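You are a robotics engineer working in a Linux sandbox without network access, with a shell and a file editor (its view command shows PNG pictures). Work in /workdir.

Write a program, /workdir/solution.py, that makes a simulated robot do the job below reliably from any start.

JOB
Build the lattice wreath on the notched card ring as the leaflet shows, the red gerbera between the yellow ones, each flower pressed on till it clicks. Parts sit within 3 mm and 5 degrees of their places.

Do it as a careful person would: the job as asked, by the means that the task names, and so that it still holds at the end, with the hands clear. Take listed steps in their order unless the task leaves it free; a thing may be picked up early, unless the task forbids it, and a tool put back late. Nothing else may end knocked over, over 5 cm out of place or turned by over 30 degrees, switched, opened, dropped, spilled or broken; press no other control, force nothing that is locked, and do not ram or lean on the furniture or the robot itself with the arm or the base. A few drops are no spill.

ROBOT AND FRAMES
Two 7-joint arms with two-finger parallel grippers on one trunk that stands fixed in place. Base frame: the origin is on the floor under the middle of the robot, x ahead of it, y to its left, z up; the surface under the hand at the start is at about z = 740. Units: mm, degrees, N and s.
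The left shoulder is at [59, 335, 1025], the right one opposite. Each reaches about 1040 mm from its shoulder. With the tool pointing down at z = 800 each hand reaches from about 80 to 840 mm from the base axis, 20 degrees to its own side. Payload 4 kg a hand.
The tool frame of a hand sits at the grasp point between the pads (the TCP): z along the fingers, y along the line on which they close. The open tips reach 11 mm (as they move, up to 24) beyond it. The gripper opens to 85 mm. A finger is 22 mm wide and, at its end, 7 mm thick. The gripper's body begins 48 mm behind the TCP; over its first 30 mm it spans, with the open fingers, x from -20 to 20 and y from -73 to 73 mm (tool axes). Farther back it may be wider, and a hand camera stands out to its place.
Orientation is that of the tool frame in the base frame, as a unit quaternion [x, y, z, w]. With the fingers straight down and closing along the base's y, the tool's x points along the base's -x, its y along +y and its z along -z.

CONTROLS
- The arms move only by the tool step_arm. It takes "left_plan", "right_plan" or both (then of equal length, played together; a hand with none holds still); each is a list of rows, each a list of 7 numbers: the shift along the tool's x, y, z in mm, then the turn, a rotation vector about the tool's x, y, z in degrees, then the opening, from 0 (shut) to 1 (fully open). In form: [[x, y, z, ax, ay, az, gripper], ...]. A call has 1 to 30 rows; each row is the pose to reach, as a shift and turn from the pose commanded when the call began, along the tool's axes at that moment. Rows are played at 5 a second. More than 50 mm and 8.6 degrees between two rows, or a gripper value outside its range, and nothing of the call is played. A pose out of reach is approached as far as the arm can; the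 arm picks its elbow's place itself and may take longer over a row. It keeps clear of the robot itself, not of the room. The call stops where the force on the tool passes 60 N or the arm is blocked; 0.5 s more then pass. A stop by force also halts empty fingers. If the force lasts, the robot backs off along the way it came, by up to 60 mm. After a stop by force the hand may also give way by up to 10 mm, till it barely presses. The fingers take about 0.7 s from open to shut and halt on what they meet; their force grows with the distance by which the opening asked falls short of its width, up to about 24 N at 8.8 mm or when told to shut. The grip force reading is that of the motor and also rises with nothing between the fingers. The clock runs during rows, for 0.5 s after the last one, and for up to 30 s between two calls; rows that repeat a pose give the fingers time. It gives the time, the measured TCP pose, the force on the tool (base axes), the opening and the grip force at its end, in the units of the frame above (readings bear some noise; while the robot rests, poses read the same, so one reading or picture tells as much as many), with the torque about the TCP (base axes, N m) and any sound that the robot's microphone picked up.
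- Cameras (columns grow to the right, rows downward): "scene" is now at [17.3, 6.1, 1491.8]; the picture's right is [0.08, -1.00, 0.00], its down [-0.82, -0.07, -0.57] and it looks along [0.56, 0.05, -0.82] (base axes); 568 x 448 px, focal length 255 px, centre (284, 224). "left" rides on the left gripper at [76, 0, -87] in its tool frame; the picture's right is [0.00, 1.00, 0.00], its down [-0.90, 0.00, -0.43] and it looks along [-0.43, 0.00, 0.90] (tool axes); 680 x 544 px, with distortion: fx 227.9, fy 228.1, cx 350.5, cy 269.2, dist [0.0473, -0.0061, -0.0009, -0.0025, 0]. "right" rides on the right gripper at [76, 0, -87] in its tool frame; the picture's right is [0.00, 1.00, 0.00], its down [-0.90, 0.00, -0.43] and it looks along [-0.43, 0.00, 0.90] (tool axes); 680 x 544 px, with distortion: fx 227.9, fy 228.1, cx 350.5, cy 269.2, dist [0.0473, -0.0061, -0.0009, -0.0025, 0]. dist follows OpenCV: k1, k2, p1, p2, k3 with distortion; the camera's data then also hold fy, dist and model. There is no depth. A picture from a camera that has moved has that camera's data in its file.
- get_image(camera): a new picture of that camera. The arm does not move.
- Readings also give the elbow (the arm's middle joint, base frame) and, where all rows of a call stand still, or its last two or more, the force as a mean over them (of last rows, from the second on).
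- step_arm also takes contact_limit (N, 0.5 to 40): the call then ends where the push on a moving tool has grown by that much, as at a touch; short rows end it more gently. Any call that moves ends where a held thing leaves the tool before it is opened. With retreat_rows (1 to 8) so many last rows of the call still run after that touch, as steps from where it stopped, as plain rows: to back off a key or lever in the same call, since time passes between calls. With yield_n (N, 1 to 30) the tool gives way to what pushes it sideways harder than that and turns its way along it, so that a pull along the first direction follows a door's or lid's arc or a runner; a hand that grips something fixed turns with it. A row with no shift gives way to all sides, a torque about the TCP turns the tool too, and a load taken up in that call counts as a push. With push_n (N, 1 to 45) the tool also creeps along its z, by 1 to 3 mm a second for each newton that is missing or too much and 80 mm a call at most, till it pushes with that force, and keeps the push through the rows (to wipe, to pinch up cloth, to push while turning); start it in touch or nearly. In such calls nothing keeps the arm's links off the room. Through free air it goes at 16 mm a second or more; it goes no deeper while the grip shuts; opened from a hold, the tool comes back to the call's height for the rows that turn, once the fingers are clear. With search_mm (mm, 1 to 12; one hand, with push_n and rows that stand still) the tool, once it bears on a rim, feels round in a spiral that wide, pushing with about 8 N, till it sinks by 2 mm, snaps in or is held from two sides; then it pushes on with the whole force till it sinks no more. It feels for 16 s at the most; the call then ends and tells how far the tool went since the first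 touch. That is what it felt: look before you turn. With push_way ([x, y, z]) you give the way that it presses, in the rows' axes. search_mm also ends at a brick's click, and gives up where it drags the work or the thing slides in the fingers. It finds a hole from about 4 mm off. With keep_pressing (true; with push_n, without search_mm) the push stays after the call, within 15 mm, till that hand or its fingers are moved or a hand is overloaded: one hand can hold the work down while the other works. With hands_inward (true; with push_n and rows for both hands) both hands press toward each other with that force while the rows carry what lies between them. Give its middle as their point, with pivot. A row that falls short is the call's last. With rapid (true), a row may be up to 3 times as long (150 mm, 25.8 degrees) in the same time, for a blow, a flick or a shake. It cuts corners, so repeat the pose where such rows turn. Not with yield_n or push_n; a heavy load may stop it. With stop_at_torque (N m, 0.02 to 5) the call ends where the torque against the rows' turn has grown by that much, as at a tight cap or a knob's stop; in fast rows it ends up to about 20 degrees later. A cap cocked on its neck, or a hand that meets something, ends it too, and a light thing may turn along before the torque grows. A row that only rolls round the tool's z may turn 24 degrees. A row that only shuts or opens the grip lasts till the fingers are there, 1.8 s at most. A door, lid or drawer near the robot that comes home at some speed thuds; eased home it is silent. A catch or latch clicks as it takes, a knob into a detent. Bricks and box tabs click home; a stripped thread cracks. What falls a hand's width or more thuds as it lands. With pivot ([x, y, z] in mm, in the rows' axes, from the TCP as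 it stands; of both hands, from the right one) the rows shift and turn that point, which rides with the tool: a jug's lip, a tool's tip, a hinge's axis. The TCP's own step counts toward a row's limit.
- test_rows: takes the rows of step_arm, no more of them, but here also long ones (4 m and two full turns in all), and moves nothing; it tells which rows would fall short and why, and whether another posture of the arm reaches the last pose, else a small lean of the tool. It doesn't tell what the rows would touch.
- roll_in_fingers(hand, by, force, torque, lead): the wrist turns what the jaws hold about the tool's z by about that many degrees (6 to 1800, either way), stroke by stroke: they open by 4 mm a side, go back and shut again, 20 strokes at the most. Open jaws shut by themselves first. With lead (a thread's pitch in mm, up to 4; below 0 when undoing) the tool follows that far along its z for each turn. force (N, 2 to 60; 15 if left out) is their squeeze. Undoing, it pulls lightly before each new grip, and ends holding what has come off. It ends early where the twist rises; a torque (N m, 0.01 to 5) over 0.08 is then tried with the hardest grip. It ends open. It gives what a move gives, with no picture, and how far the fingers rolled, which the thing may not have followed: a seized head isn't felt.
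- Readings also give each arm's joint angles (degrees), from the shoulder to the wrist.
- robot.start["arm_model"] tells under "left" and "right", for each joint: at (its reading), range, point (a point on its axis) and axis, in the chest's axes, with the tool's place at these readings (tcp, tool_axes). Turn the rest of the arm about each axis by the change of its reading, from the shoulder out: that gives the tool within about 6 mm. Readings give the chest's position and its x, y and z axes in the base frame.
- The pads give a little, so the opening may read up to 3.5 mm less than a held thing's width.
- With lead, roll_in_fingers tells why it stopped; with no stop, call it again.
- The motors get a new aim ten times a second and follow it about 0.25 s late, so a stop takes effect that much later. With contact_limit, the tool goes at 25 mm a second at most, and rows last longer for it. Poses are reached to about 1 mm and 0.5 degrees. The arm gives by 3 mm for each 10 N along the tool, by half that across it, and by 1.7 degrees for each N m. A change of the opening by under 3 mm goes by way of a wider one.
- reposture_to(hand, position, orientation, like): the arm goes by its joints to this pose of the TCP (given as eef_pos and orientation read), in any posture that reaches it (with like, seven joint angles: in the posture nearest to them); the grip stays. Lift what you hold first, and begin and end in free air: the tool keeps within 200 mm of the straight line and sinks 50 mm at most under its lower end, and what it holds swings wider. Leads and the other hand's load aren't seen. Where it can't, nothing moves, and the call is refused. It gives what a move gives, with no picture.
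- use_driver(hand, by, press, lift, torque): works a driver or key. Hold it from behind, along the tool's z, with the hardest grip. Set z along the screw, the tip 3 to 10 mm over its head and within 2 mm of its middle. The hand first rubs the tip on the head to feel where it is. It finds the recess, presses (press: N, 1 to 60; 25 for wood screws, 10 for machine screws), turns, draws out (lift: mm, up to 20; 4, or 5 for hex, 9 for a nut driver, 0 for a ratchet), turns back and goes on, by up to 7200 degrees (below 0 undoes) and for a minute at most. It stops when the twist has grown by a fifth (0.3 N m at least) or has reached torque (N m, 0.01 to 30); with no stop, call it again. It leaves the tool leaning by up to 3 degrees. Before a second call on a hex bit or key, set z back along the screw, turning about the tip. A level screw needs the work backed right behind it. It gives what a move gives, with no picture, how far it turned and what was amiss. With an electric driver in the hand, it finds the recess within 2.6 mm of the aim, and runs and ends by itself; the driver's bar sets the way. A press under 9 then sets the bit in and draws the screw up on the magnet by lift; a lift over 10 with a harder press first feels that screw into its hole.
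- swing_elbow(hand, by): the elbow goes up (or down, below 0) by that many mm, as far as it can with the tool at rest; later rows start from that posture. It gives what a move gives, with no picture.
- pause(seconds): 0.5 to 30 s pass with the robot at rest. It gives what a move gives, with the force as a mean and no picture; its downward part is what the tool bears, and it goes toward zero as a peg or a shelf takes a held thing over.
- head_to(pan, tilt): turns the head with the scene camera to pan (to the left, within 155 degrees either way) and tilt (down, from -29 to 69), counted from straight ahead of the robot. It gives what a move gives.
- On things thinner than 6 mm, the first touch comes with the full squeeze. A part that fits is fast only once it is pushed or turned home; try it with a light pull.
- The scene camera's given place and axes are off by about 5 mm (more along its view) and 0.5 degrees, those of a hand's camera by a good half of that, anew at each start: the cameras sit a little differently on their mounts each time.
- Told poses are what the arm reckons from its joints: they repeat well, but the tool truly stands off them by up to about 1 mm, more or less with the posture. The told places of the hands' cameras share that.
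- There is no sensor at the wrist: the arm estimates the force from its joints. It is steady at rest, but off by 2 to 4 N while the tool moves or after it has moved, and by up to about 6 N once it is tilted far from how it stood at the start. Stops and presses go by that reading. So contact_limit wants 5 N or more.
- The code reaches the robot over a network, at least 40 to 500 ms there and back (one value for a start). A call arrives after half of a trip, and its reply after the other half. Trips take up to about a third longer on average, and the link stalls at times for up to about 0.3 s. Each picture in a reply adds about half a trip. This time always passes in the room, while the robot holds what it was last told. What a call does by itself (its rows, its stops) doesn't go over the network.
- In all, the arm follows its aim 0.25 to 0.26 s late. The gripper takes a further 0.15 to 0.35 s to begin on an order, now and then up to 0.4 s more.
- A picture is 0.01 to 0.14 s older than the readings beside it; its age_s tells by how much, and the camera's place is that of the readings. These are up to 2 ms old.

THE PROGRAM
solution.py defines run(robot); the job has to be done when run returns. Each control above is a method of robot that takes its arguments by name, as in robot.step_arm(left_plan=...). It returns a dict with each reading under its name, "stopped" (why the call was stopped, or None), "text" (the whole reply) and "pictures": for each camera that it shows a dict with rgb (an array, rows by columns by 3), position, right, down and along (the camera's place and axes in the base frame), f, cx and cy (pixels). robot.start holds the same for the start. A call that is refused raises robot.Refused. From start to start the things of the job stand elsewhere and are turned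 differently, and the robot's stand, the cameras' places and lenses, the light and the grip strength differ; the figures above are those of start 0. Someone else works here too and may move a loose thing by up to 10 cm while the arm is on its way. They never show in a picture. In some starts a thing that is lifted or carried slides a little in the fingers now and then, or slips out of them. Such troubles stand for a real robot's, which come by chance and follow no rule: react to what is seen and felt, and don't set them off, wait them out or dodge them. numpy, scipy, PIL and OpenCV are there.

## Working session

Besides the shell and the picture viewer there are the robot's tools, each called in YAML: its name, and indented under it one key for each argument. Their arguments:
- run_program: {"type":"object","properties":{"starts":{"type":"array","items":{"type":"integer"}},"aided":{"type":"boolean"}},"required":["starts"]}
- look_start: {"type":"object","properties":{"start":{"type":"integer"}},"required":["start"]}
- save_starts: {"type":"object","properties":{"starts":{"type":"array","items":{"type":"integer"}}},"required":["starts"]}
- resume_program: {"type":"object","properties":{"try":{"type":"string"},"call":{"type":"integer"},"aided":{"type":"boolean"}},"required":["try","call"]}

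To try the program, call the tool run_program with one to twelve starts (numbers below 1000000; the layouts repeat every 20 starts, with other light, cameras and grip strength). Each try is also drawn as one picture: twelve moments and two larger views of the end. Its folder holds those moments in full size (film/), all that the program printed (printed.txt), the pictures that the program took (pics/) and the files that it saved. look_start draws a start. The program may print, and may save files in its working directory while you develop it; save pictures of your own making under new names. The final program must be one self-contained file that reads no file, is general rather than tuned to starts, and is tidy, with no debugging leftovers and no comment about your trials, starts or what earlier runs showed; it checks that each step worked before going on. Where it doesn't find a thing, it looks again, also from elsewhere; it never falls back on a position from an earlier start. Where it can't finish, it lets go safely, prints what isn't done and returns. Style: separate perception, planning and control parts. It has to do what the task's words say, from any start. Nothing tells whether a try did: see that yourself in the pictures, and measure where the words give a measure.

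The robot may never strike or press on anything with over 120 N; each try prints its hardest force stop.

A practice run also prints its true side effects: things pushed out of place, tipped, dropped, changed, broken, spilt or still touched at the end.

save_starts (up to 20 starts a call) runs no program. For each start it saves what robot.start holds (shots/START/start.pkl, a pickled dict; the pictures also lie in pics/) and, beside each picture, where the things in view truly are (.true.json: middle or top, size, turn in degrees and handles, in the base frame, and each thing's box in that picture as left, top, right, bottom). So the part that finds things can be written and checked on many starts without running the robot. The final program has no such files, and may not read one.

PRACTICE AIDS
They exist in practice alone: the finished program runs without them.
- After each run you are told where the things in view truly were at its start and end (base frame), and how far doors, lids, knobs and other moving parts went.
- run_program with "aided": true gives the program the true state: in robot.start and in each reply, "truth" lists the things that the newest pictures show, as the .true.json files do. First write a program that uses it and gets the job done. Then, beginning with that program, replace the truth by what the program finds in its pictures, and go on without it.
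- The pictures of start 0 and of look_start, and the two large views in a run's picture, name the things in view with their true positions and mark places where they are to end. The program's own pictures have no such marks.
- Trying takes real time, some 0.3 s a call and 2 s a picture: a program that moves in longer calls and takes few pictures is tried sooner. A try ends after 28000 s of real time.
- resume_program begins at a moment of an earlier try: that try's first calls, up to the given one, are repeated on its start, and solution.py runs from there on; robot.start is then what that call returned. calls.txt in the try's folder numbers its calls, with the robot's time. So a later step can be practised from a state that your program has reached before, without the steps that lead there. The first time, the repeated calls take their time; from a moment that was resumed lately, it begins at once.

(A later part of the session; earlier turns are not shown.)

```bash
cd /workdir; cat src/e_plan.py src/f_control.py
```

```text
# ======================================================================================
# Planning: tool poses for looking, gripping and placing
# ======================================================================================

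STICK_OPENING, FERN_OPENING, PLAIT_OPENING = 20.0, 28.0, 50.0
TRAVEL_HEIGHT = 108.0               # of the TCP: what it holds then clears the flowers
OUT_OF_REACH = 1000.0
SURVEY_HEIGHT = 250.0
SURVEY_PLACES = [(470, -250), (640, -330), (560, 30), (470, 330), (470, -520), (620, 300),
                 (400, 0), (470, 560)]


def tool_pose(place, yaw, lean=np.zeros(3)):
    """The tool pointing down; at yaw zero its camera is on the robot's side."""
    return Frame(np.array(place, float), turn(lean) @ turn(UP * yaw) @ TOOL_DOWN)


def yaw_and_lean(pose):
    lean = swing(-UP, pose.axes[:, 2])
    return angle_of(-(turn(-lean) @ pose.axes)[:, 0]), lean


def shoulder(hand):
    return SHOULDER * [1, SIDE[hand], 1]


def stretch(hand, pose):
    """How far the wrist would be from the shoulder."""
    return float(np.linalg.norm(pose([0, 0, -WRIST_TO_TCP]) - shoulder(hand)))


def twist(hand, pose):
    """The last joint's share of the yaw, from one end of its range; 180 is the middle."""
    outward = angle_of(pose.origin - shoulder(hand))
    return SIDE[hand] * (yaw_and_lean(pose)[0] - outward) % 360


def unwound_yaw(hand, pose):
    """The pose's yaw, counted so that turning between two never crosses the joint's stop."""
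    return angle_of(pose.origin - shoulder(hand)) + SIDE[hand] * twist(hand, pose)


def strain(hand, pose):
    """A cost: near zero for an easy pose, OUT_OF_REACH and more for an impossible one."""
    reach, off_middle = stretch(hand, pose), abs(twist(hand, pose) - 180)
    return (OUT_OF_REACH * (not ARM_FOLDED < reach < ARM_SPAN or off_middle > 165)
            + 0.3 * max(0, reach - 640, 320 - reach) + 1.5 * max(0, off_middle - 130)
            + 3 * np.linalg.norm(yaw_and_lean(pose)[1]))


def leaflet_distance(leaflet, points):
    """How far the nearest of these points is from the leaflet and its stand."""
    if leaflet is None:
        return np.inf
    x, y, z = np.moveaxis(leaflet.inverse()(points), -1, 0)
    c, s, _ = heading(LEAFLET_LEAN)
    return np.max([z * s - x * c, np.abs(y) - LEAFLET_WIDTH / 2, z - LEAFLET_HEIGHT], axis=0).min()


def crowding(leaflet, pose, opening):
    """A cost for bringing the fingers, their knuckles or the camera near the leaflet."""
    half, tip = opening / 2, tip_reach(opening)
    outline = [(x, way * y, z) for way in (-1, 1) for xs, y, z in
               (((-12, 12), half + 9, tip), ((-20, 20), half + 34, tip - 50), ((-45, 100), 30, -78))
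               for x in xs]
    return 10 * max(0, 12 - leaflet_distance(leaflet, pose(outline)))


def within_reach(hand, pose, pivot, axis=None):
    """The pose, leant about the pivot by as little as brings it within the arm's reach."""
    if axis is None:
        axis = unit(np.cross(UP, pose.origin - shoulder(hand)))
    for angle in sorted(np.arange(-30.0, 31), key=abs):
        leant = pose.turned_about(pivot, axis * angle)
        if stretch(hand, leant.moved(UP * 30)) < ARM_SPAN - 4:
            return leant
    return pose


def look_pose(hand, eye, height, yaw):
    """The tool at this height with its camera over the point eye, or as near as it gets."""
    pose = tool_pose(at_height(eye + heading(yaw) * CAMERA_PLACE[0], height), yaw)
    while stretch(hand, pose) < ARM_FOLDED + 5:
        pose = pose.moved([5, 0, 0])
    return within_reach(hand, pose, pose.origin)


def survey_pose(hand, place):
    yaw = 90.0 * SIDE[hand]
    return look_pose(hand, at_height(place, 0) - heading(yaw) * 40, SURVEY_HEIGHT, yaw)


def rest_pose(hand):
    return tool_pose(at_height([380, 500 * SIDE[hand]], SURVEY_HEIGHT), 90.0 * SIDE[hand])


def nearer_hand(place):
    return "left" if place[1] > 0 else "right"


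def calibration_poses(hand, middle):
    """Views of the ring from all round, near and far."""
    outward = angle_of(middle - shoulder(hand))
    poses = []
    for turned, height, ahead in ((45, 150, 30), (110, 85, -25), (170, 170, 35),
                                  (230, 85, -25), (295, 130, 20)):
        yaw = outward + SIDE[hand] * turned
        poses.append(tool_pose(at_height(middle + heading(yaw) * ahead, height), yaw))
    return poses


def inspection_poses(hand, part, yaw, leaflet, other_side):
    """Two poses from which to measure a part: to its side, and over it."""
    def cost(pose):
        hidden = leaflet_distance(leaflet, np.linspace(pose(CAMERA_PLACE), part.ends, 20)[:-1]) < 0
        return (strain(hand, pose) + crowding(leaflet, pose, FULL_OPENING) + 200 * hidden
                + 0.2 * pose.origin[0])

    height, back = (185.0, 60) if part.family == "stick" else (85.0, 36)
    eye = part.place - heading(yaw) * back
    best, other = sorted((look_pose(hand, eye + heading(yaw + way) * (40 + height / 2), height, yaw)
                          for way in (-90, 90)), key=cost)
    return (other if other_side and cost(other) < cost(best) + 100 else best,
            look_pose(hand, eye, height, yaw))


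@dataclass
class Grasp:
    pose: Frame
    opening: float                  # on the way in
    width: float                    # once the fingers hold the part
    cost: float


def finger_clutter(view, pose, width, opening):
    """How much of the room for the open fingers and their knuckles isn't over bare table."""
    def share(across, depth):
        points = [[[x, y, depth] for x in range(-14, 15, 2)] for y in (*across, *-across)]
        bare, clear = view.sample(pose(points), view.bare, view.clear)
        return float((clear - bare).mean())

    return (share(np.arange(width / 2 + 3, opening / 2 + 11), tip_reach(width) - 4)
            + 0.3 * share(opening / 2 + np.arange(15.0, 40, 3), tip_reach(width) - 45))


def grasp_at(hand, tips, yaw, width, opening, view=None, lean=0.0, up=UP, may_roll=True):
    """The grasp that has the finger tips at this point once they hold the part.

    The tool stands along the part's up. It leans from there toward the robot by the given
    angle, and further if its reach needs it.
    """
    first = tool_pose(tips + up * tip_reach(width), yaw, swing(UP, up))
    first = first.turned_about(tips, [0, -lean, 0])
    poses = [within_reach(hand, first, tips, first.axes[:, 1])]
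    if may_roll:
        poses.append(within_reach(hand, first, tips))
    costs = [strain(hand, pose) + 300 * abs(pose.axes[:, 1] @ up) for pose in poses]
    pose = poses[int(np.argmin(costs))]
    dip = 6 * abs(pose.axes[2, 0]) + (width / 2 + 7) * abs(pose.axes[2, 1])
    pose = pose.moved(UP * max(0, TABLE + 0.3 + dip - tips[2]))
    clutter = finger_clutter(view, pose, width, opening) if view else 0
    return Grasp(pose, opening, width, min(costs) + 200 * clutter)


def plan_grasp(hand, part, seats, leaflet, view=None, lean=0.0):
    """The easiest grasp for taking a stick, fern or flower to one of these seats.

    The view, from where the hand is now, shows what is in the way of the fingers.
    """
    if part.family == "stick":
        # Off the middle, so that one end shows under the hand's camera, and best so that
        # the fingers will come down between the sticks of the first layer.
        options = [(part.frame([way * offset, 0, 0]) - UP * 5,
                    angle_of(-way * part.frame.axes[:, 0]), cost)
                   for way in (1, -1) for offset, cost in ((20, 0), (32, 25), (44, 30), (56, 20))]
        width, opening = 2 * STICK_RADIUS, STICK_OPENING
    elif part.kind == "fern":
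        # By the collar, and best with the leaf under the hand's camera.
        options = [(part.frame(UP * 4.5) - UP * 3, part.frame.yaw + way, cost)
                   for way, cost in ((180, 0), (0, 60))]
        width, opening = 2 * COLLAR_RADIUS, FERN_OPENING
    else:
        options = [(part.place + UP * 8, yaw, 0) for yaw in np.arange(0, 360, 15.0)]
        width = 2 * FLOWER_RADIUS[part.kind]
        opening = width + 16
    grasps = []
    for tips, yaw, cost in options:
        for more in (0, 8, 16):
            grasp = grasp_at(hand, tips, yaw, width, opening, view, lean + more)
            to_tool = held_frame(grasp.pose, part).inverse()
            crowded = crowding(leaflet, grasp.pose, opening)
            grasp.cost += (cost + crowded + 0.02 * abs(twist(hand, grasp.pose) - 100)
                           + 0.5 * min(strain(hand, seat @ to_tool) for seat in seats))
            if view:
                grasp.cost += 0.05 * abs(wrap(yaw - yaw_and_lean(view.tool)[0]))
            grasps.append(grasp)
            if not crowded:
                break
    return min(grasps, key=lambda grasp: grasp.cost)


def plan_plait_grasp(hand, plait, ring, view):
    """A grasp across the plait's rim, on the side of the ring that faces this arm."""
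    grasps = []
    for angle in np.arange(0, 360, 7.5):
        if np.abs(wrap(angle - np.array(PEG_ANGLES))).min() < 12:
            continue
        tips = plait(heading(angle) * PEG_CIRCLE + UP * 2.5)
        for way in (-90, 90):
            grasp = grasp_at(hand, tips, plait.yaw + angle + way, PLAIT_WIDTH, PLAIT_OPENING,
                             view, up=plait.axes[:, 2], may_roll=False)
            grasp.cost += (strain(hand, ring @ plait.inverse() @ grasp.pose)
                           + 0.3 * abs(wrap(ring.yaw + angle - 135 * SIDE[hand]))
                           + 0.02 * abs(twist(hand, grasp.pose) - 100))
            grasps.append(grasp)
    return min(grasps, key=lambda grasp: grasp.cost)


def observer_pose(hand, ring, holder):
    """Where the free hand watches the eyelets that are far from the holding hand."""
    pegs = ring(PEGS)
    far = pegs[level_distance(pegs, holder.origin) > 150].mean(axis=0) - ring.origin
    return look_pose(hand, ring.origin + unit(far) * 75, 135, angle_of(far))


def held_frame(tool, part):
    """A part's frame in the tool, once the pads have centred it and squared it up."""
    held = tool.inverse() @ part.frame
    if part.kind == "plait":
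        return held
    if part.family == "stick":
        along = held.axes[:, 0] * np.sign(held.axes[0, 0])
        pitch, spin = np.degrees(np.arctan2(-along[2], along[0])), 0.0
    else:
        pitch = np.degrees(np.arctan2(-held.axes[0, 2], -held.axes[2, 2]))
        spin = -held.yaw if part.kind == "fern" else 0.0
    return Frame(held.origin * [1, 0, 1], turn([0, pitch, 0]) @ turn([180, 0, 0]) @ turn(UP * spin))


def spun(frame, angles):
    return [frame @ Frame.level([0, 0, 0], angle) for angle in angles]


def easiest_seat(hand, seats, held, tool_now):
    """The index of the seat at which the arm has it easiest with the held part."""
    poses = [seat @ held.inverse() for seat in seats]
    return int(np.argmin([strain(hand, pose) + 0.05 * abs(twist(hand, pose) - twist(hand, tool_now))
                          for pose in poses]))


def fern_seat(peg):
    return Frame.level(PEGS[peg] + UP * (RING_HEIGHT + PLAIT_HEIGHT),
                       PEG_ANGLES[peg] + FERN_TURNS[peg])


def flower_seat(peg):
    """Turned so that the hand's camera is over the lattice."""
    return Frame.level(PEGS[peg] + UP * FLOWER_SEAT, PEG_ANGLES[peg] + 180)


def free_place(view, hand, near, ring, room=72.0):
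    """A bare spot on the table that this hand reaches with ease, or None."""
    grid = view.footprint(0, 0.25)
    bare = ndimage.median_filter(view.sample(grid.points, view.bare), 2) > 0.5
    good = ndimage.distance_transform_edt(np.pad(bare, 1))[1:-1, 1:-1] > room * grid.scale
    good &= level_distance(grid.points, ring.origin) > RING_OUTER
    good &= np.abs(level_distance(grid.points, shoulder(hand)) - 480) < 170
    spots = grid.points[good]
    return spots[level_distance(spots, near).argmin()] if len(spots) else None


# ======================================================================================
# Control: one arm with its gripper and camera
# ======================================================================================

class Setback(Exception):
    """A step didn't work; it is worth another look and another try."""


class Dropped(Setback):
    def __init__(self, place):
        super().__init__("it slipped out of the fingers")
        self.place = place


class Blocked(Setback):
    """The fingers met something on their way down."""


class RingLost(Setback):
    """The ring isn't where it was."""


class Unfinished(Exception):
    """The job can't go on."""


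class Arm:
    READING_NOISE = np.diag([0.45] * 3 + [0.25] * 3) ** 2
    TOUCH_FORCE = 7.0

    def __init__(self, robot, hand):
        self.robot, self.hand, self.reply = robot, hand, robot.start
        self.mount, self.height_error = np.zeros(6), 0.0
        self.opening = FULL_OPENING
        self.held = None            # the part in the fingers, its frame in the tool's axes
        self.grasp = None
        self.heard = ""
        self._restart_aim()

    @property
    def measured(self):
        place = np.array(self.reply[f"{self.hand}_eef_pos"]) - UP * self.height_error
        return Frame(place, Rotation.from_quat(self.reply[f"{self.hand}_orientation"]).as_matrix())

    @property
    def width(self):
        return float(np.clip(self.reply[f"{self.hand}_gripper_width"], 0, FULL_OPENING))

    @property
    def yaw(self):
        return yaw_and_lean(self.aim)[0]

    @property
    def twist_excess(self):
        """By how much the last joint is turned farther than the tool's pose suggests."""
        return 180 - self.reply[f"{self.hand}_joint angles"][6] - twist(self.hand, self.aim)

    @property
    def clicked(self):
        return "snap" in self.heard or "click" in self.heard

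    def _restart_aim(self):
        self.aim, self._doubt = self.measured, self.READING_NOISE.copy()

    def _advance_aim(self, pose, settled):
        """Rows count from the commanded pose, which isn't told: a filter keeps track of it."""
        carry = np.eye(6)
        carry[:3, 3:] = np.cross(np.eye(3), np.radians(pose.origin - self.aim.origin)).T
        self._doubt = carry @ self._doubt @ carry.T + 0.01 * self.READING_NOISE
        self.aim = pose
        if not settled:
            return
        error = np.r_[self.measured.origin - pose.origin,
                      turn_vector(self.measured.axes @ pose.axes.T)]
        if np.abs(error).max() < 2.5:
            gain = self._doubt @ np.linalg.inv(self._doubt + self.READING_NOISE)
            self.aim = pose.moved(*np.split(gain @ error, 2))
            self._doubt = self._doubt - gain @ self._doubt
        else:
            self._restart_aim()

    def _play(self, poses, free=True, **options):
        """Plays poses as rows. Gives why the arm stopped early, or None."""
        while poses:
            turns = [np.linalg.norm(turn_vector(self.aim.axes.T @ p.axes)) for p in poses[:30]]
            count = next((k for k, angle in enumerate(turns) if angle > 165), len(turns))
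            batch, poses = poses[:count], poses[count:]
            steps = [self.aim.inverse() @ pose for pose in batch]
            rows = [[*map(float, step.origin), *map(float, turn_vector(step.axes)),
                     self.opening / FULL_OPENING] for step in steps]
            self.reply = self.robot.step_arm(**{f"{self.hand}_plan": rows}, **options)
            self.heard += str(self.reply.get("heard") or "")
            if self.reply["stopped"] or "out of reach" in self.reply["text"]:
                self._restart_aim()
                return self.reply["stopped"] or "out of reach"
            self._advance_aim(batch[-1], free and not poses)
        return None

    def _path(self, waypoints, step):
        def numbers(pose):
            return np.r_[pose.origin, unwound_yaw(self.hand, pose), yaw_and_lean(pose)[1]]

        poses, a = [], numbers(self.aim)
        a[3] += 360 * SIDE[self.hand] * round(self.twist_excess / 360)
        for b in map(numbers, waypoints):
            if abs(b[3] - a[3]) > 350:
                b[3] = a[3] + wrap(b[3] - a[3])
            count = max(1, np.linalg.norm(b[:3] - a[:3]) / step, np.linalg.norm(b[3:] - a[3:]) / 7.6)
            poses += [tool_pose(v[:3], v[3], v[4:])
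                      for v in np.linspace(a, b, int(np.ceil(count)) + 1)[1:]]
            a = b
        return poses

    def move(self, *waypoints, step=45.0):
        """Straight moves through free air."""
        poses = self._path(waypoints, step)
        stopped = self._play(poses + poses[-1:])
        if stopped == "out of reach":
            self.raise_elbow()
            poses = self._path(waypoints[-2:], step)
            stopped = self._play(poses + poses[-1:])
        self.check_hold()
        if stopped:
            raise Setback(stopped)

    def raise_elbow(self):
        """With the elbow at its highest, the wrist has its whole range."""
        self.reply = self.robot.swing_elbow(hand=self.hand, by=150)
        self._doubt = self._doubt + self.READING_NOISE
        self._advance_aim(self.aim, True)

    def raised(self, pose, height):
        lifted = pose.moved(UP * max(0, TABLE + height - pose.origin[2]))
        return within_reach(self.hand, lifted, lifted.origin)

    def travel(self, pose, opening=None, height=TRAVEL_HEIGHT):
        """Up, across and down to a pose; an empty hand takes this opening on the way."""
        if opening is not None:
            self.opening = opening
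        over = [self.raised(p, height) for p in (self.aim, pose) if p.origin[2] < TABLE + height - 3]
        self.move(*over, pose, step=35.0 if self.held else 45.0)
        if not self.held and abs(wrap(self.twist_excess)) > 25:
            self.raise_elbow()

    def feel(self, pose, force=TOUCH_FORCE):
        """Goes slowly to a pose, or till it meets something. Gives how far short it ended."""
        self._play(self._path([pose], 4.5), free=False, contact_limit=force)
        self.check_hold()
        return float(self.measured.origin[2] - pose.origin[2])

    def set_fingers(self, opening):
        self.opening = opening
        self._play([self.aim], free=False)

    def look(self):
        picture = self.robot.get_image(camera=self.hand)["pictures"][self.hand]
        return View(picture, self.mount, self.height_error, self.width)

    def touch_table(self, place):
        """Feels for the table with shut fingers, and counts heights from there."""
        contact = tool_pose(at_height(place, tip_reach(0)), self.yaw)
        self.travel(contact.moved(UP * 25), opening=0.0)
        self.feel(contact.moved(-UP * 25))
        if not self.reply["stopped"]:
            raise Setback("the table isn't where it should be")
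        error = self.measured.origin[2] - contact.origin[2]
        self.height_error += error
        self.aim = self.aim.moved(-UP * error)

    def grip(self, part, grasp):
        """Comes down on a part, grips it and checks that it is between the fingers."""
        self.opening, self.heard = grasp.opening, ""
        self.move(self.raised(grasp.pose, grasp.pose.origin[2] - TABLE + 55),
                  grasp.pose.moved(UP * 22), step=35.0)
        if self.feel(grasp.pose) > 3.5:
            raise Blocked("something is in the way of the fingers")
        self.set_fingers(0.0)
        if abs(self.width - grasp.width) > 3.5:
            gripped = self.width
            self.set_fingers(grasp.opening)
            raise Setback(f"the fingers closed to {gripped:.0f} mm, not {grasp.width:.0f}")
        self.held, self.grasp = Part(part.kind, held_frame(self.measured, part)), grasp

    def lift(self):
        self.move(self.aim.moved(UP * 25), step=12.0)

    def carrying_to(self, frame):
        """The tool's pose that has the held part at this frame."""
        return frame @ self.held.frame.inverse()

    def check_hold(self):
        if self.held and self.width < 0.5 * self.grasp.width and not self.clicked:
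            self.held, self.opening = None, self.grasp.opening
            raise Dropped(self.aim.origin)

    def put_down(self, pose):
        self.travel(pose.moved(UP * 30))
        self.feel(pose.moved(UP * 0.5))
        self.release()

    def release(self):
        """Opens the fingers and takes them straight up."""
        self.held = None
        self.set_fingers(self.grasp.opening)
        self.move(self.aim.moved(UP * 35), step=18.0)
```

```bash
cd /workdir; cat src/g_job.py
```

```text
# ======================================================================================
# The job
# ======================================================================================

TRIES = 12
MISREADINGS = (ValueError, IndexError, cv2.error)       # what an odd picture may raise
FINDERS = {"stick": find_sticks, "fern": find_ferns, "flower": find_flowers}
MEASURERS = {"stick": measure_stick, "fern": measure_fern, "flower": measure_flower}


class Job:
    def __init__(self, robot):
        self.robot = robot
        self.arms = {hand: Arm(robot, hand) for hand in SIDE}
        self.ring = self.leaflet = None
        self.filled = []            # the slots that have their stick
        self.plait_on = False
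        self.ferns, self.flowers = [], []       # the pegs that have theirs
        self.loose = []             # parts that were seen lying about
        self.tried = []             # those that the present step has gone for
        self.astray = None          # about where a part was lost sight of
        self.lean = 0.0             # of the next grasp, if an upright one had no room

    # ----- the steps, in the leaflet's order -------------------------------------------

    def build(self):
        self.attempt("the first look", self.look_round)
        for hand in SIDE:
            self.attempt(f"the set-up of the {hand} hand", self.set_up, hand)
        for slot in SLOTS:
            self.attempt(f"a {slot.kind} stick", self.lay_stick, slot)
        self.attempt("the plait", self.lay_plait)
        for _ in FERN_TURNS:
            self.attempt("a fern", self.add_fern)
        for peg, colour in FLOWER_COLOURS.items():
            self.attempt(f"a {colour} flower", self.add_flower, peg)

    def attempt(self, what, step, *arguments):
        self.tried, self.astray, self.lean = [], None, 0.0
        ring_lost = False
        for _ in range(TRIES):
            try:
                if ring_lost:
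                    self.find_ring_again()
                    ring_lost = False
                return step(*arguments)
            except (Setback, self.robot.Refused, *MISREADINGS) as trouble:
                print(f"Trouble with {what}: {trouble}")
                ring_lost = ring_lost or isinstance(trouble, RingLost)
                if isinstance(trouble, Dropped):
                    self.astray = trouble.place
                if isinstance(trouble, Blocked):
                    self.lean = (self.lean + 8) % 24
                self.empty_hands()
        raise Unfinished(f"{what} failed {TRIES} times")

    def missing(self):
        counts = {"sticks": len(SLOTS) - len(self.filled), "plait": 1 - self.plait_on,
                  "ferns": len(FERN_TURNS) - len(self.ferns),
                  "flowers": len(FLOWER_COLOURS) - len(self.flowers)}
        return ", ".join(f"{name}: {count}" for name, count in counts.items() if count)

    # ----- hands -----------------------------------------------------------------------

    def rest(self, hand):
        arm, pose = self.arms[hand], rest_pose(hand)
        if np.linalg.norm(arm.aim.origin - pose.origin) > 20:
            arm.travel(pose)

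    def use(self, hand):
        """This hand's arm, with the other one out of the way."""
        for other in SIDE:
            if other != hand:
                self.rest(other)
        return self.arms[hand]

    def empty_hands(self):
        """Puts what a hand still holds back where it was taken from."""
        for arm in self.arms.values():
            if arm.held:
                try:
                    arm.put_down(arm.grasp.pose)
                except (Setback, self.robot.Refused) as trouble:
                    print(f"Trouble putting it back: {trouble}")
                    self.astray = arm.aim.origin

    def withdraw(self):
        self.empty_hands()
        for hand in SIDE:
            try:
                self.rest(hand)
            except (Setback, self.robot.Refused) as trouble:
                print(f"Trouble taking the {hand} hand away: {trouble}")

    # ----- finding things --------------------------------------------------------------

    def overviews(self, near):
        """Views from high over the table, beginning at the given place."""
        places = [p for p in SURVEY_PLACES if level_distance(p, near[:2]) > 60]
        places.sort(key=lambda place: level_distance(place, near[:2]))
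        for place in [near] + places:
            arm = self.use(nearer_hand(place))
            arm.travel(survey_pose(arm.hand, place), FULL_OPENING)
            view = arm.look()
            if self.ring:
                for finder in FINDERS.values():
                    self.remember(part for part in finder(view) if not self.is_built_in(part, view))
            yield view

    def head_views(self):
        for hand in SIDE:
            self.rest(hand)
        for pan in (10, -20):
            self.robot.head_to(pan=pan, tilt=55)
            yield View(self.robot.get_image(camera="scene")["pictures"]["scene"])

    @staticmethod
    def search(spotter, views):
        """Goes from view to view till the spotter finds its thing."""
        found = next(filter(None, map(spotter, views)), None)
        if not found:
            raise Setback("it is nowhere to be seen")
        return found

    def remember(self, parts):
        for part in parts:
            twins = [other for other in self.loose if part.is_at(other)]
            if part.kind != "stick" or all(other.kind == "stick" for other in twins):
                self.loose = [other for other in self.loose if other not in twins] + [part]

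    def is_built_in(self, part, view):
        """Whether a part that seems to lie on the table is one of the wreath's."""
        if part.family == "stick":
            built = [self.ring @ slot.frame for slot in self.filled]
        elif part.family == "fern":
            built = [self.ring @ fern_seat(peg) for peg in self.ferns]
        else:
            built = [self.ring @ flower_seat(peg) for peg in self.flowers]
        height = part.place[2] - TABLE
        return any(part.is_at(Part(part.kind, Frame(seen_at(view, frame.origin, height), frame.axes),
                                   200)) for frame in built)

    def candidates(self, kind):
        """The loose parts of a kind; looks for them if none is known or one went astray."""
        def known(*kinds):
            return [part for part in self.loose
                    if part.kind in kinds and sum(map(part.is_at, self.tried)) < 4]

        if self.astray is None and known(kind):
            return known(kind)
        usual = {"stick": 0, "fern": 2, "flower": 3}[family_of(kind)]
        near = np.array(SURVEY_PLACES[usual] if self.astray is None else self.astray[:2])
        before, astray, self.astray = list(self.loose), self.astray is not None, None
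        for _ in self.overviews(near):
            parts = known(kind, family_of(kind))
            strays = [part for part in parts if astray and not any(map(part.is_at, before))
                      and level_distance(part.middle[:2], near) < 110]
            if parts:
                return strays or parts
        self.tried = []
        raise Setback("none is to be seen")

    def choose(self, kind, seats):
        """The arm and the part for which the job is easiest."""
        def cost(choice):
            hand, part = choice
            return (plan_grasp(hand, part, seats, self.leaflet).cost + 40 * (part.kind != kind)
                    + 0.1 * level_distance(part.place, shoulder(hand))
                    + 0.3 * level_distance(part.place, self.ring.origin)
                    + 25 * sum(map(part.is_at, self.tried)))

        hand, part = min(((hand, part) for part in self.candidates(kind) for hand in SIDE), key=cost)
        return self.use(hand), part

    def inspect(self, arm, guess, seats):
        """Measures a part from close by. Gives it and the two views."""
        grasp = plan_grasp(arm.hand, guess, seats, self.leaflet)
        side, over = inspection_poses(arm.hand, guess, yaw_and_lean(grasp.pose)[0], self.leaflet,
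                                      other_side=sum(map(guess.is_at, self.tried)) % 2)
        self.loose = [part for part in self.loose if not part.is_at(guess)]
        self.tried.append(guess)
        self.astray = guess.place
        arm.travel(side, FULL_OPENING if guess.family == "stick" else 60.0)
        aside = arm.look()
        arm.move(over)
        above = arm.look()
        part = MEASURERS[guess.family](above, aside, guess)
        if not part:
            raise Setback("it isn't where it was seen")
        return part, above, aside

    def grip(self, arm, part, seats, view):
        arm.grip(part, plan_grasp(arm.hand, part, seats, self.leaflet, view, self.lean))

    def watch_ring(self, arm):
        """Takes a picture, and the ring's place from it."""
        view = arm.look()
        if not self.update_ring(view):
            raise RingLost("the ring isn't where it was")
        return view

    def update_ring(self, view):
        fit = locate_ring(view, self.ring, self.filled, covered=len(self.filled) == len(SLOTS))
        if fit:
            self.ring = Frame.level(at_height(fit[0](UP * 15), 0), fit[0].yaw)
        return bool(fit)

    def find_ring_again(self):
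        if not any(map(self.update_ring, self.overviews(self.ring.origin))):
            raise RingLost("the ring is nowhere to be seen")
        self.loose = []

    def on_ring(self, seats):
        return [self.ring @ seat for seat in seats]

    # ----- step 1: the ring ------------------------------------------------------------

    def look_round(self):
        """Finds the leaflet, which stands tall enough to be in the hands' way."""
        self.leaflet = next(filter(None, map(spot_leaflet, self.head_views())), None)

    def set_up(self, hand):
        """Finds the ring, feels the table in it, and learns how the hand's camera sits."""
        wide_views = chain(self.head_views(), self.overviews(SURVEY_PLACES[2]))
        guess, self.ring = self.ring or self.search(spot_ring, wide_views), None
        arm = self.use(hand)
        arm.travel(calibration_poses(hand, guess.origin)[0], FULL_OPENING)
        fit = locate_ring(arm.look(), guess, slack=30, search=True)
        if not fit:
            raise Setback("the ring doesn't show from close by")
        arm.touch_table(fit[0].origin)
        views = []
        for pose in calibration_poses(hand, fit[0].origin):
            arm.travel(pose, FULL_OPENING, height=85)
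            views.append(arm.look())
        result = calibrate_mount(views, guess)
        if not result:
            raise Setback("the views of the ring don't agree")
        arm.mount, ring = result
        for view in views:
            view.camera = view.mounted(arm.mount)
        self.ring = turn_to_pegs(views, ring)

    # ----- steps 2 and 3: the lattice --------------------------------------------------

    def fetch_stick(self, kind, seats):
        """Picks up a stick of this kind, first taking off any fern that lies on it."""
        kinds_left = {slot.kind for slot in SLOTS if slot not in self.filled}
        for _ in range(TRIES):
            arm, guess = self.choose(kind, seats)
            stick, above, aside = self.inspect(arm, guess, seats)
            fell_on_ring = segment_distance(self.ring.origin, *stick.ends) < RING_OUTER
            if fell_on_ring or (stick.kind == "stick" and kinds_left == {kind}):
                stick.kind = kind
            covered = covered_points(above, stick)
            ferns = [fern for view in (above, aside) if len(covered) > 2
                     for fern in find_ferns(view) if segment_distance(covered, *fern.ends).min() < 22]
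            if stick.kind == kind and not ferns:
                self.grip(arm, stick, seats, above)
                arm.lift()
                return arm
            self.remember([stick])
            if ferns:
                self.set_aside(ferns[0])
            self.astray = None
        raise Setback("none lies free")

    def measure_held_stick(self, arm, seat):
        """Holds the stick back over its seat, so that its end shows against the table."""
        half = STICK_LENGTH[arm.held.kind] / 2
        waiting = arm.carrying_to((self.ring @ seat).moved(UP * 62))
        eye, end = waiting(CAMERA_PLACE), (waiting @ arm.held.frame)([half, 0, 0])
        behind = eye + (end - eye) * (eye[2] - TABLE - LAYER_HEIGHT[0]) / (eye[2] - end[2])
        along = (self.ring @ seat).axes[:, 0]
        arm.travel(waiting.moved(along * (1.5 * NOTCH_PITCH - (behind - self.ring.origin) @ along)),
                   height=90)
        view = self.watch_ring(arm)
        reach = held_stick_end(view, Part(arm.held.kind, view.tool @ arm.held.frame))
        if reach is None:
            raise Setback("its end doesn't show")
        arm.held.frame = arm.held.frame @ Frame.level([reach - half, 0, 0], 0)

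    def lay_stick(self, slot):
        seats = spun(slot.frame, (0, 180))
        arm = self.fetch_stick(slot.kind, self.on_ring(seats))
        seat = seats[easiest_seat(arm.hand, self.on_ring(seats), arm.held.frame, arm.aim)]
        for _ in range(3):
            self.measure_held_stick(arm, seat)
            seated = arm.carrying_to(self.ring @ seat)
            arm.move(seated.moved(UP * 58), seated.moved(UP * 22), step=30.0)
            if arm.feel(seated.moved(UP * 1.2)) < 4:
                break
        else:
            raise Setback("it doesn't go into its notches")
        self.astray = self.ring.origin
        arm.release()
        sides = [(self.ring @ seat)([15, way * 115, 0]) for way in (-1, 1)]
        eye = min(sides, key=lambda p: level_distance(p, self.ring.origin)
                  + 0.1 * level_distance(p, shoulder(arm.hand)))
        arm.travel(look_pose(arm.hand, eye, 110, arm.yaw), 0.0, height=90)
        if not stick_is_seated(self.watch_ring(arm), self.ring, slot):
            raise Setback("it doesn't lie in its notches")
        self.filled.append(slot)

    # ----- step 4: the plait -----------------------------------------------------------

    def inspect_plait(self, guess):
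        """Measures the plait from two places. Gives the arm, the frame and the last view."""
        # The two pegs that stand apart, between which the plait is best held, are on the left.
        arm = self.use(nearer_hand(guess.origin + [0, 250, 0]))
        views = []
        for shift in (65, -65):
            arm.travel(survey_pose(arm.hand, guess.origin + [shift, 0, 0]), FULL_OPENING)
            views.append(arm.look())
        plait = measure_plait(views, spot_plait(views[-1]) or guess)
        if not plait:
            raise Setback("its eyelets don't show")
        return arm, plait, views[-1]

    def eyelet_sightings(self, arm, plait, reach):
        """The eyelets in a new picture, in the axes of the ring as that picture shows it."""
        view = self.watch_ring(arm)
        to_ring = self.ring.inverse()
        return [(local, to_ring(view.camera.origin), to_ring(point))
                for local, point in find_eyelets(view, plait, reach)], view

    def lower_plait(self, arm):
        """Lines the held plait up over the pegs, as both hands see it, and lays it down."""
        observer = next(other for other in self.arms.values() if other is not arm)

        def tool_at(height):
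            return arm.carrying_to(self.ring.moved(UP * height))

        observer.travel(observer_pose(observer.hand, self.ring, tool_at(0)), FULL_OPENING)
        self.watch_ring(observer)
        arm.travel(tool_at(PEG_HEIGHT + 16), height=100)
        for _ in range(6):
            far, _ = self.eyelet_sightings(observer, arm.aim @ arm.held.frame, 12)
            near, view = self.eyelet_sightings(arm, arm.aim @ arm.held.frame, 12)
            if len(far) < 2:
                raise Setback("its eyelets don't show over the ring")
            tool = self.ring.inverse() @ view.tool
            plait, _ = fit_plait(far + near, tool @ arm.held.frame, tool([0, 0, 18]),
                                 [0.1, 0.1, 0.5, 0.3, 0.3, 0.05])
            arm.held.frame = tool.inverse() @ plait
            if level_distance(plait(PEGS), PEGS).max() < 1.2 and plait.tilt < 1.0:
                break
            arm.move(tool_at(PEG_HEIGHT + 12), tool_at(PEG_HEIGHT + 7), step=5.0)
        if arm.feel(tool_at(RING_HEIGHT + 1.5)) > 4:
            raise Setback("it doesn't go onto the pegs")
        arm.release()

    def lay_plait(self):
        near = SURVEY_PLACES[3] if self.astray is None else self.astray
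        guess = self.search(spot_plait, self.overviews(near))
        for _ in range(3):
            self.astray = guess.origin
            arm, plait, view = self.inspect_plait(guess)
            if level_distance(plait.origin, self.ring.origin) < 20:
                self.update_ring(view)
            if np.linalg.norm(plait(PEGS) - self.ring(PEGS + UP * RING_HEIGHT), axis=1).max() < 6:
                self.plait_on = True
                return
            arm.grip(Part("plait", plait), plan_plait_grasp(arm.hand, plait, self.ring, view))
            arm.lift()
            self.lower_plait(arm)
            guess = self.ring
        raise Setback("it doesn't lie on the ring")

    # ----- steps 5 and 6: ferns and flowers --------------------------------------------

    def fetch_for_peg(self, kind, seats):
        """Picks up a fern or flower. Gives the arm and the index of the seat for it."""
        seats = self.on_ring(seats)
        arm, guess = self.choose(kind, seats)
        part, above, _ = self.inspect(arm, guess, seats)
        self.grip(arm, part, seats, above)
        self.locate_held(arm, arm.look(), height_known=True)
        arm.lift()
        return arm, easiest_seat(arm.hand, seats, arm.held.frame, arm.aim)

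    @staticmethod
    def locate_held(arm, view, height_known):
        centred = Frame(arm.held.place * [1, 0, 1], arm.held.frame.axes)
        frame = measure_held(view, Part(arm.held.kind, view.tool @ centred), height_known)
        if not frame:
            raise Setback("it doesn't show between the fingers")
        arm.held.frame = view.tool.inverse() @ frame

    def push_onto_peg(self, arm, seat, depth, force):
        """Lowers the held fern or flower over its peg, to this depth under its seat."""
        def tool_at(lift, aside=0.0):
            pose = arm.carrying_to(self.ring @ seat.moved(UP * lift))
            return pose.moved(pose.axes[:, 0] * aside)

        to_top = PEG_HEIGHT - seat.origin[2]
        arm.travel(tool_at(to_top + 18))
        height_felt = False
        for aside in (0.0, 0.0, 2.5, -2.5):
            self.locate_held(arm, self.watch_ring(arm), height_felt)
            arm.move(tool_at(to_top + 13, aside), tool_at(to_top + 7, aside), step=7.0)
            short = arm.feel(tool_at(-depth, aside), force) - depth
            if arm.clicked or short < 4:
                return
            if abs(short - to_top) < 7:     # it stands on the peg, which tells how low it hangs
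                arm.held.frame = arm.held.frame @ Frame.level(UP * (to_top - short), 0)
                height_felt = True
            arm.move(arm.aim.moved(UP * (to_top + 15 - min(short, to_top))), step=8.0)
        raise Setback("it doesn't go onto its peg")

    def set_aside(self, guess):
        """Moves a fern to a bare spot on the table."""
        hand = min(SIDE, key=lambda hand: plan_grasp(hand, guess, [guess.frame], self.leaflet).cost)
        spots = (free_place(view, hand, guess.place, self.ring)
                 for view in self.overviews(guess.place))
        spot = next((spot for spot in spots if spot is not None), None)
        if spot is None:
            raise Setback("there is no room to put a fern down")
        places = [frame @ Frame.level([-45, 0, 1], 0)
                  for frame in spun(Frame.level(spot, 0), (-90, 90))]
        arm = self.use(hand)
        fern, above, _ = self.inspect(arm, guess, places)
        self.grip(arm, fern, places, above)
        arm.lift()
        place = places[easiest_seat(hand, places, arm.held.frame, arm.aim)]
        arm.put_down(arm.carrying_to(place))
        self.remember([Part("fern", place)])

    def add_fern(self):
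        pegs = [peg for peg in FERN_TURNS if peg not in self.ferns]
        arm, choice = self.fetch_for_peg("fern", map(fern_seat, pegs))
        self.push_onto_peg(arm, fern_seat(pegs[choice]), -1.0, Arm.TOUCH_FORCE)
        self.astray = arm.aim.origin
        arm.release()
        self.straighten_fern(arm, pegs[choice])
        self.ferns.append(pegs[choice])

    def straighten_fern(self, arm, peg):
        """Checks that the leaf points its way, and turns the fern on its peg if it doesn't."""
        for _ in range(3):
            over = (self.ring @ fern_seat(peg))([45, 0, 0]) - heading(arm.yaw) * 15
            arm.travel(look_pose(arm.hand, over, 110, arm.yaw), FULL_OPENING)
            view = self.watch_ring(arm)
            seat = self.ring @ fern_seat(peg)
            frame, match = fit_leaf([view], seat, False)
            if match < 0.15:
                break
            if abs(wrap(frame.yaw - seat.yaw)) < 2.5:
                return
            self.grip(arm, Part("fern", frame.moved(UP * 2)), [seat], view)
            arm.feel(arm.carrying_to(seat.moved(UP * 3)))
            arm.release()
        raise Setback("it doesn't lie as it should")

    def add_flower(self, peg):
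        seats = spun(flower_seat(peg), range(-60, 61, 15))
        arm, choice = self.fetch_for_peg(FLOWER_COLOURS[peg], seats)
        self.push_onto_peg(arm, seats[choice], 6.0, 12.0)
        if not arm.clicked:
            arm.feel(arm.aim.moved(-UP * 8), 15.0)
        if not arm.clicked:
            raise Setback("it didn't click")
        self.flowers.append(peg)
        arm.release()


def run(robot):
    job = Job(robot)
    try:
        job.build()
        print("The wreath is built.")
    except Unfinished as reason:
        print(f"Stopped, as {reason}. Not in place are {job.missing()}.")
    finally:
        job.withdraw()
```

```bash
cd /workdir; cat src/dev.py; cat tmp/tl.py; cat pr.sh sm.sh; nproc; free -g; ls runs | tail -30; du -sh runs
```

```text
# ---------------- development only ----------------
import pickle as _pk, traceback as _tb, sys as _sys
np.set_printoptions(suppress=True, precision=2, linewidth=200)
_run = run
_LOG = []
class _Spy:
    def __init__(s, r): s.r = r; s.start = r.start; s.Refused = r.Refused; s.n = 0; s.truth = r.start.get('truth'); s.t = 0
    def __getattr__(s, k):
        def f(**kw):
            r = getattr(s.r, k)(**kw); s.n += 1; s.truth = r.get('truth'); s.t = r.get('clock', s.t)
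            if r.get('stopped') or r.get('heard'): print(f'  #{s.n}', k, r.get('stopped'), r.get('heard'), [(r.get(h + '_eef_pos'), r.get(h + '_gripper_width')) for h in SIDE if h + '_plan' in kw])
            if k == 'swing_elbow': print(f'  #{s.n} swing', kw, r[kw['hand'] + '_joint angles'], round(twist(kw['hand'], _J.arms[kw['hand']].aim)))
            odd = {a: b for a, b in r.items() if a not in s.start and 'stopped' not in a and 'allow' not in a and 'mean' not in a and a not in ('taken', 'heard')}
            if odd: print(f'  #{s.n} ODD', odd)
            return r
        return f
def _true(kind, p):
    T = [t for t in (_S.truth or []) if kind in t['name']]
    if not T: return ''
    t = min(T, key=lambda t: np.linalg.norm(np.array(t['centre']) - p))
    return f"true-est {np.array(t['centre']) - p} yaw {t['yaw']} tilt {t['tilt']}"
def _mid(k, f): return f({'stick': [0, 0, 0], 'fern': [46.5, 0, 4.5], 'plait': [0, 0, 7], 'short': [0, 0, 0], 'long': [0, 0, 0]}.get(k, [0, 0, 11]))
def _hook(c, name, after=None, before=None):
    o = getattr(c, name)
    def f(*a, **k):
        if before: before(*a)
        r = o(*a, **k)
        if after: after(r, *a)
        return r
    setattr(c, name, f)
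def _look(v, arm):
    st = [f.name for f in _tb.extract_stack() if f.name not in ('f', '_look', 'run', 'build', 'attempt')][-3:]
    fr = lambda f: (f.origin, f.axes)
    _LOG.append(dict(n=_S.n, hand=arm.hand, told=v.told.origin + UP * arm.height_error, aim=fr(arm.aim), meas=fr(arm.measured), mount=arm.mount, he=arm.height_error, w=arm.width, where=st, truth=_S.truth,
                     ring=_J.ring and fr(_J.ring), filled=len(_J.filled), held=arm.held and (arm.held.kind, fr(arm.held.frame)), guess=getattr(_J, '_g', None)))
def _insp0(j, arm, g, *a): j._g = (g.kind, (g.frame.origin, g.frame.axes), g.length)
def _insp(r, j, arm, g, *a):
    p = r[0]; print(f'  #{_S.n} seen {arm.hand} {p.kind} {p.place} yaw {p.frame.yaw:.1f} tilt {p.frame.tilt:.1f} L {p.length:.1f}', _true(p.kind, _mid(p.kind, p.frame)))
def _held(tag, arm):
    if arm.held:
        f = arm.measured @ arm.held.frame; k = arm.held.kind
        print(f'  #{_S.n} {tag} {k} in hand {arm.held.frame.origin} w {arm.width} off aim {arm.measured.origin - arm.aim.origin} yaw {f.yaw:.1f} tilt {f.tilt:.1f} tw {twist(arm.hand, arm.aim):.0f} q7 {arm.reply[arm.hand + "_joint angles"][6]}', _true(k, _mid(k, f)))
def _init(r, j, robot):
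    global _J; _J = j
_hook(Arm, 'look', _look); _hook(Job, 'inspect', _insp, _insp0); _hook(Job, '__init__', _init)
_hook(Arm, 'lift', lambda r, arm, *a: _held('picked', arm)); _hook(Arm, 'feel', before=lambda arm, *a: _held('lower', arm)); _hook(Arm, 'release', before=lambda arm, *a: _held('release', arm))
_hook(Job, 'set_up', lambda r, j, h: print(f'  #{_S.n} mount', h, j.arms[h].mount, 'he %.2f' % j.arms[h].height_error))
_hook(Job, 'attempt', lambda r, j, what, *a: j.ring and print(f'#{_S.n} t={_S.t} done {what}; ring {j.ring.origin[:2]} {j.ring.yaw:.2f}', _true('ring', j.ring(UP * 26))))
_hook(Job, 'inspect_plait', lambda r, j, g: print(f'  #{_S.n} plait', r[1].origin, 'yaw %.1f tilt %.1f' % (r[1].yaw, r[1].tilt), _true('plait', r[1](UP * 7)), 'off seat %.1f' % np.linalg.norm(r[1](PEGS) - j.ring(PEGS + UP * 20), axis=1).max()))
_fp = fit_plait
def fit_plait(s, p, pv, st):
    r = _fp(s, p, pv, st)
    if st[0] == 0.1: print(f'  #{_S.n} align n {len(s)} off {level_distance(r[0](PEGS), PEGS)} tilt {r[0].tilt:.2f} miss {r[1].max():.2f}')
    return r
_att = Job.attempt
def _attempt(j, what, *a):
    try: _att(j, what, *a)
    except Unfinished as e:
        if 'fern' not in what and 'flower' not in what: raise
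        print('Trouble: GAVE UP', what)
Job.attempt = _attempt
_DROP = globals().get('_DROP', {}); _rng = np.random.default_rng()
_travel = Arm.travel
def _dtravel(arm, pose, *a, **k):
    if arm.held and level_distance(arm.aim.origin, pose.origin) > 60 and _rng.random() < _DROP.get(arm.held.family, 0):
        h = k.get('height', TRAVEL_HEIGHT)
        P = arm._path([arm.raised(p, h) for p in (arm.aim, pose)] + [pose], 35.0)[:20]; n = _rng.integers(1, len(P))
        P = P[:n + 2]; st = [arm.aim.inverse() @ p for p in P]
        arm.reply = _S.step_arm(**{arm.hand + '_plan': [[*map(float, s.origin), *map(float, turn_vector(s.axes)), 0.0 if i < n else min(1, (arm.grasp.width + 14) / 85)] for i, s in enumerate(st)]})
        print(f'  #{_S.n} FORCED DROP of {arm.held.kind} at {P[-1].origin}')
        arm._restart_aim(); arm._play([arm.aim], free=False); arm.held = None
        raise Dropped(arm.aim.origin)
    return _travel(arm, pose, *a, **k)
Arm.travel = _dtravel
def run(robot):
    global _S
    _S = _Spy(robot)
    try: _run(_S)
    except Exception: print(_tb.format_exc())
    _pk.dump(_LOG, open('log.pkl', 'wb'))
    print(' ' * 3000)
import pickle,json,time,glob,os,sys
from sol import *
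import sol
from cam import load,save,loadpic
np.set_printoptions(suppress=True,precision=2,linewidth=200)
def start(s):
    d=pickle.load(open(f'../shots/{s}/start.pkl','rb'));T={}
    for c in ['scene','left','right']:
        for t in json.load(open(f'../shots/{s}/pics/000_{c}.true.json'))['things']: T[(t['name'],tuple(t['centre']))]=t
    return {c:View(p,opening=None if c=='scene' else 85) for c,p in d['pictures'].items()},list(T.values())
def named(T,n): return [t for t in T if n in t['name']]
def tile(I,n):
    I=[np.dstack([i]*3) if i.ndim==2 else i for i in I];I=[(np.clip(i,0,1)*255).astype(np.uint8) if i.dtype!=np.uint8 else i for i in I]
    I+=[I[0]*0]*(-len(I)%n);return np.vstack([np.hstack(I[i:i+n]) for i in range(0,len(I),n)])
def looks(run):
    """list of dicts with 'view' (lazy) for a run folder"""
    d=sorted(glob.glob(f'../runs/{run}*'),key=len)[0]
    L=pickle.load(open(d+'/log.pkl','rb'))
    F={h:sorted([f for f in glob.glob(d+f'/pics/*_{h}.png') if not f.split('/')[-1].startswith('000')],key=lambda f:int(f.split('/')[-1].split('_')[0])) for h in SIDE}
    k={h:0 for h in SIDE}
    for l in L:
        h=l['hand']
        j=k[h]
        while j<len(F[h]) and np.abs(np.array(json.load(open(F[h][j][:-4]+'.json'))['position'])-l['told']).max()>0.2: j+=1
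        if j<len(F[h]): l['file']=F[h][j];k[h]=j+1
        else: l['file']=None
    return {l['n']:l for l in L}
def V(l): return View(loadpic(l['file']),l['mount'],l['he'],l['w'])
def G(l): k,f,n=l['guess'];return Part(k,Frame(*f),n)
def RG(l): return Frame(*l['ring'])
def draw(v,P,im=None,c=(255,0,0),s=1):
    im=cv2.resize(v.rgb,None,fx=s,fy=s,interpolation=cv2.INTER_CUBIC) if im is None else im
    px=(v.project(np.array(P,float))+.5)*s-.5
    for p in px.reshape(-1,2): cv2.circle(im,tuple((p*16).round().astype(int)),24,c,-1,cv2.LINE_AA,4)
    return im
def tstick(t):
    L=STICK_LENGTH['long' if 'long' in t['name'] else 'short'];c=np.array(t['centre'],float);h=heading(float(t['yaw']));return c-h*L/2,c+h*L/2
#!/bin/bash
# short form of a run's log
grep -v "ODD {'stopped" /workdir/runs/$1/printed.txt | sed -e "s/the force on the tool changed by as much as was asked; the commanded pose now lies on the row's line, as far along as the tool got/FORCE/" -e 's/  */ /g' -e 's/step_arm //' | cut -c1-230
#!/bin/bash
# troubles of each start of a run
for d in /workdir/runs/$1_start*; do echo "== $(basename $d)"; grep -E "^(Trouble|Stopped|The wreath|Traceback|Not |[A-Za-z]*Error)|thud" $d/printed.txt | cut -c1-150 | uniq -c; done
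2
               total        used        free      shared  buff/cache   available
Mem:               3           0           3           0           0           3
Swap:              0           0           0
010_start0
010_start12
010_start14
010_start2
010_start3
010_start5
010_start8
010_start9
011_start1
011_start2
011_start4
011_start5
011_start6
011_start8
012_start10
012_start11
012_start13
012_start15
012_start17
012_start18
012_start4
012_start7
013_start10
013_start11
013_start13
013_start15
013_start17
013_start18
013_start4
013_start7
2.4G	runs
```

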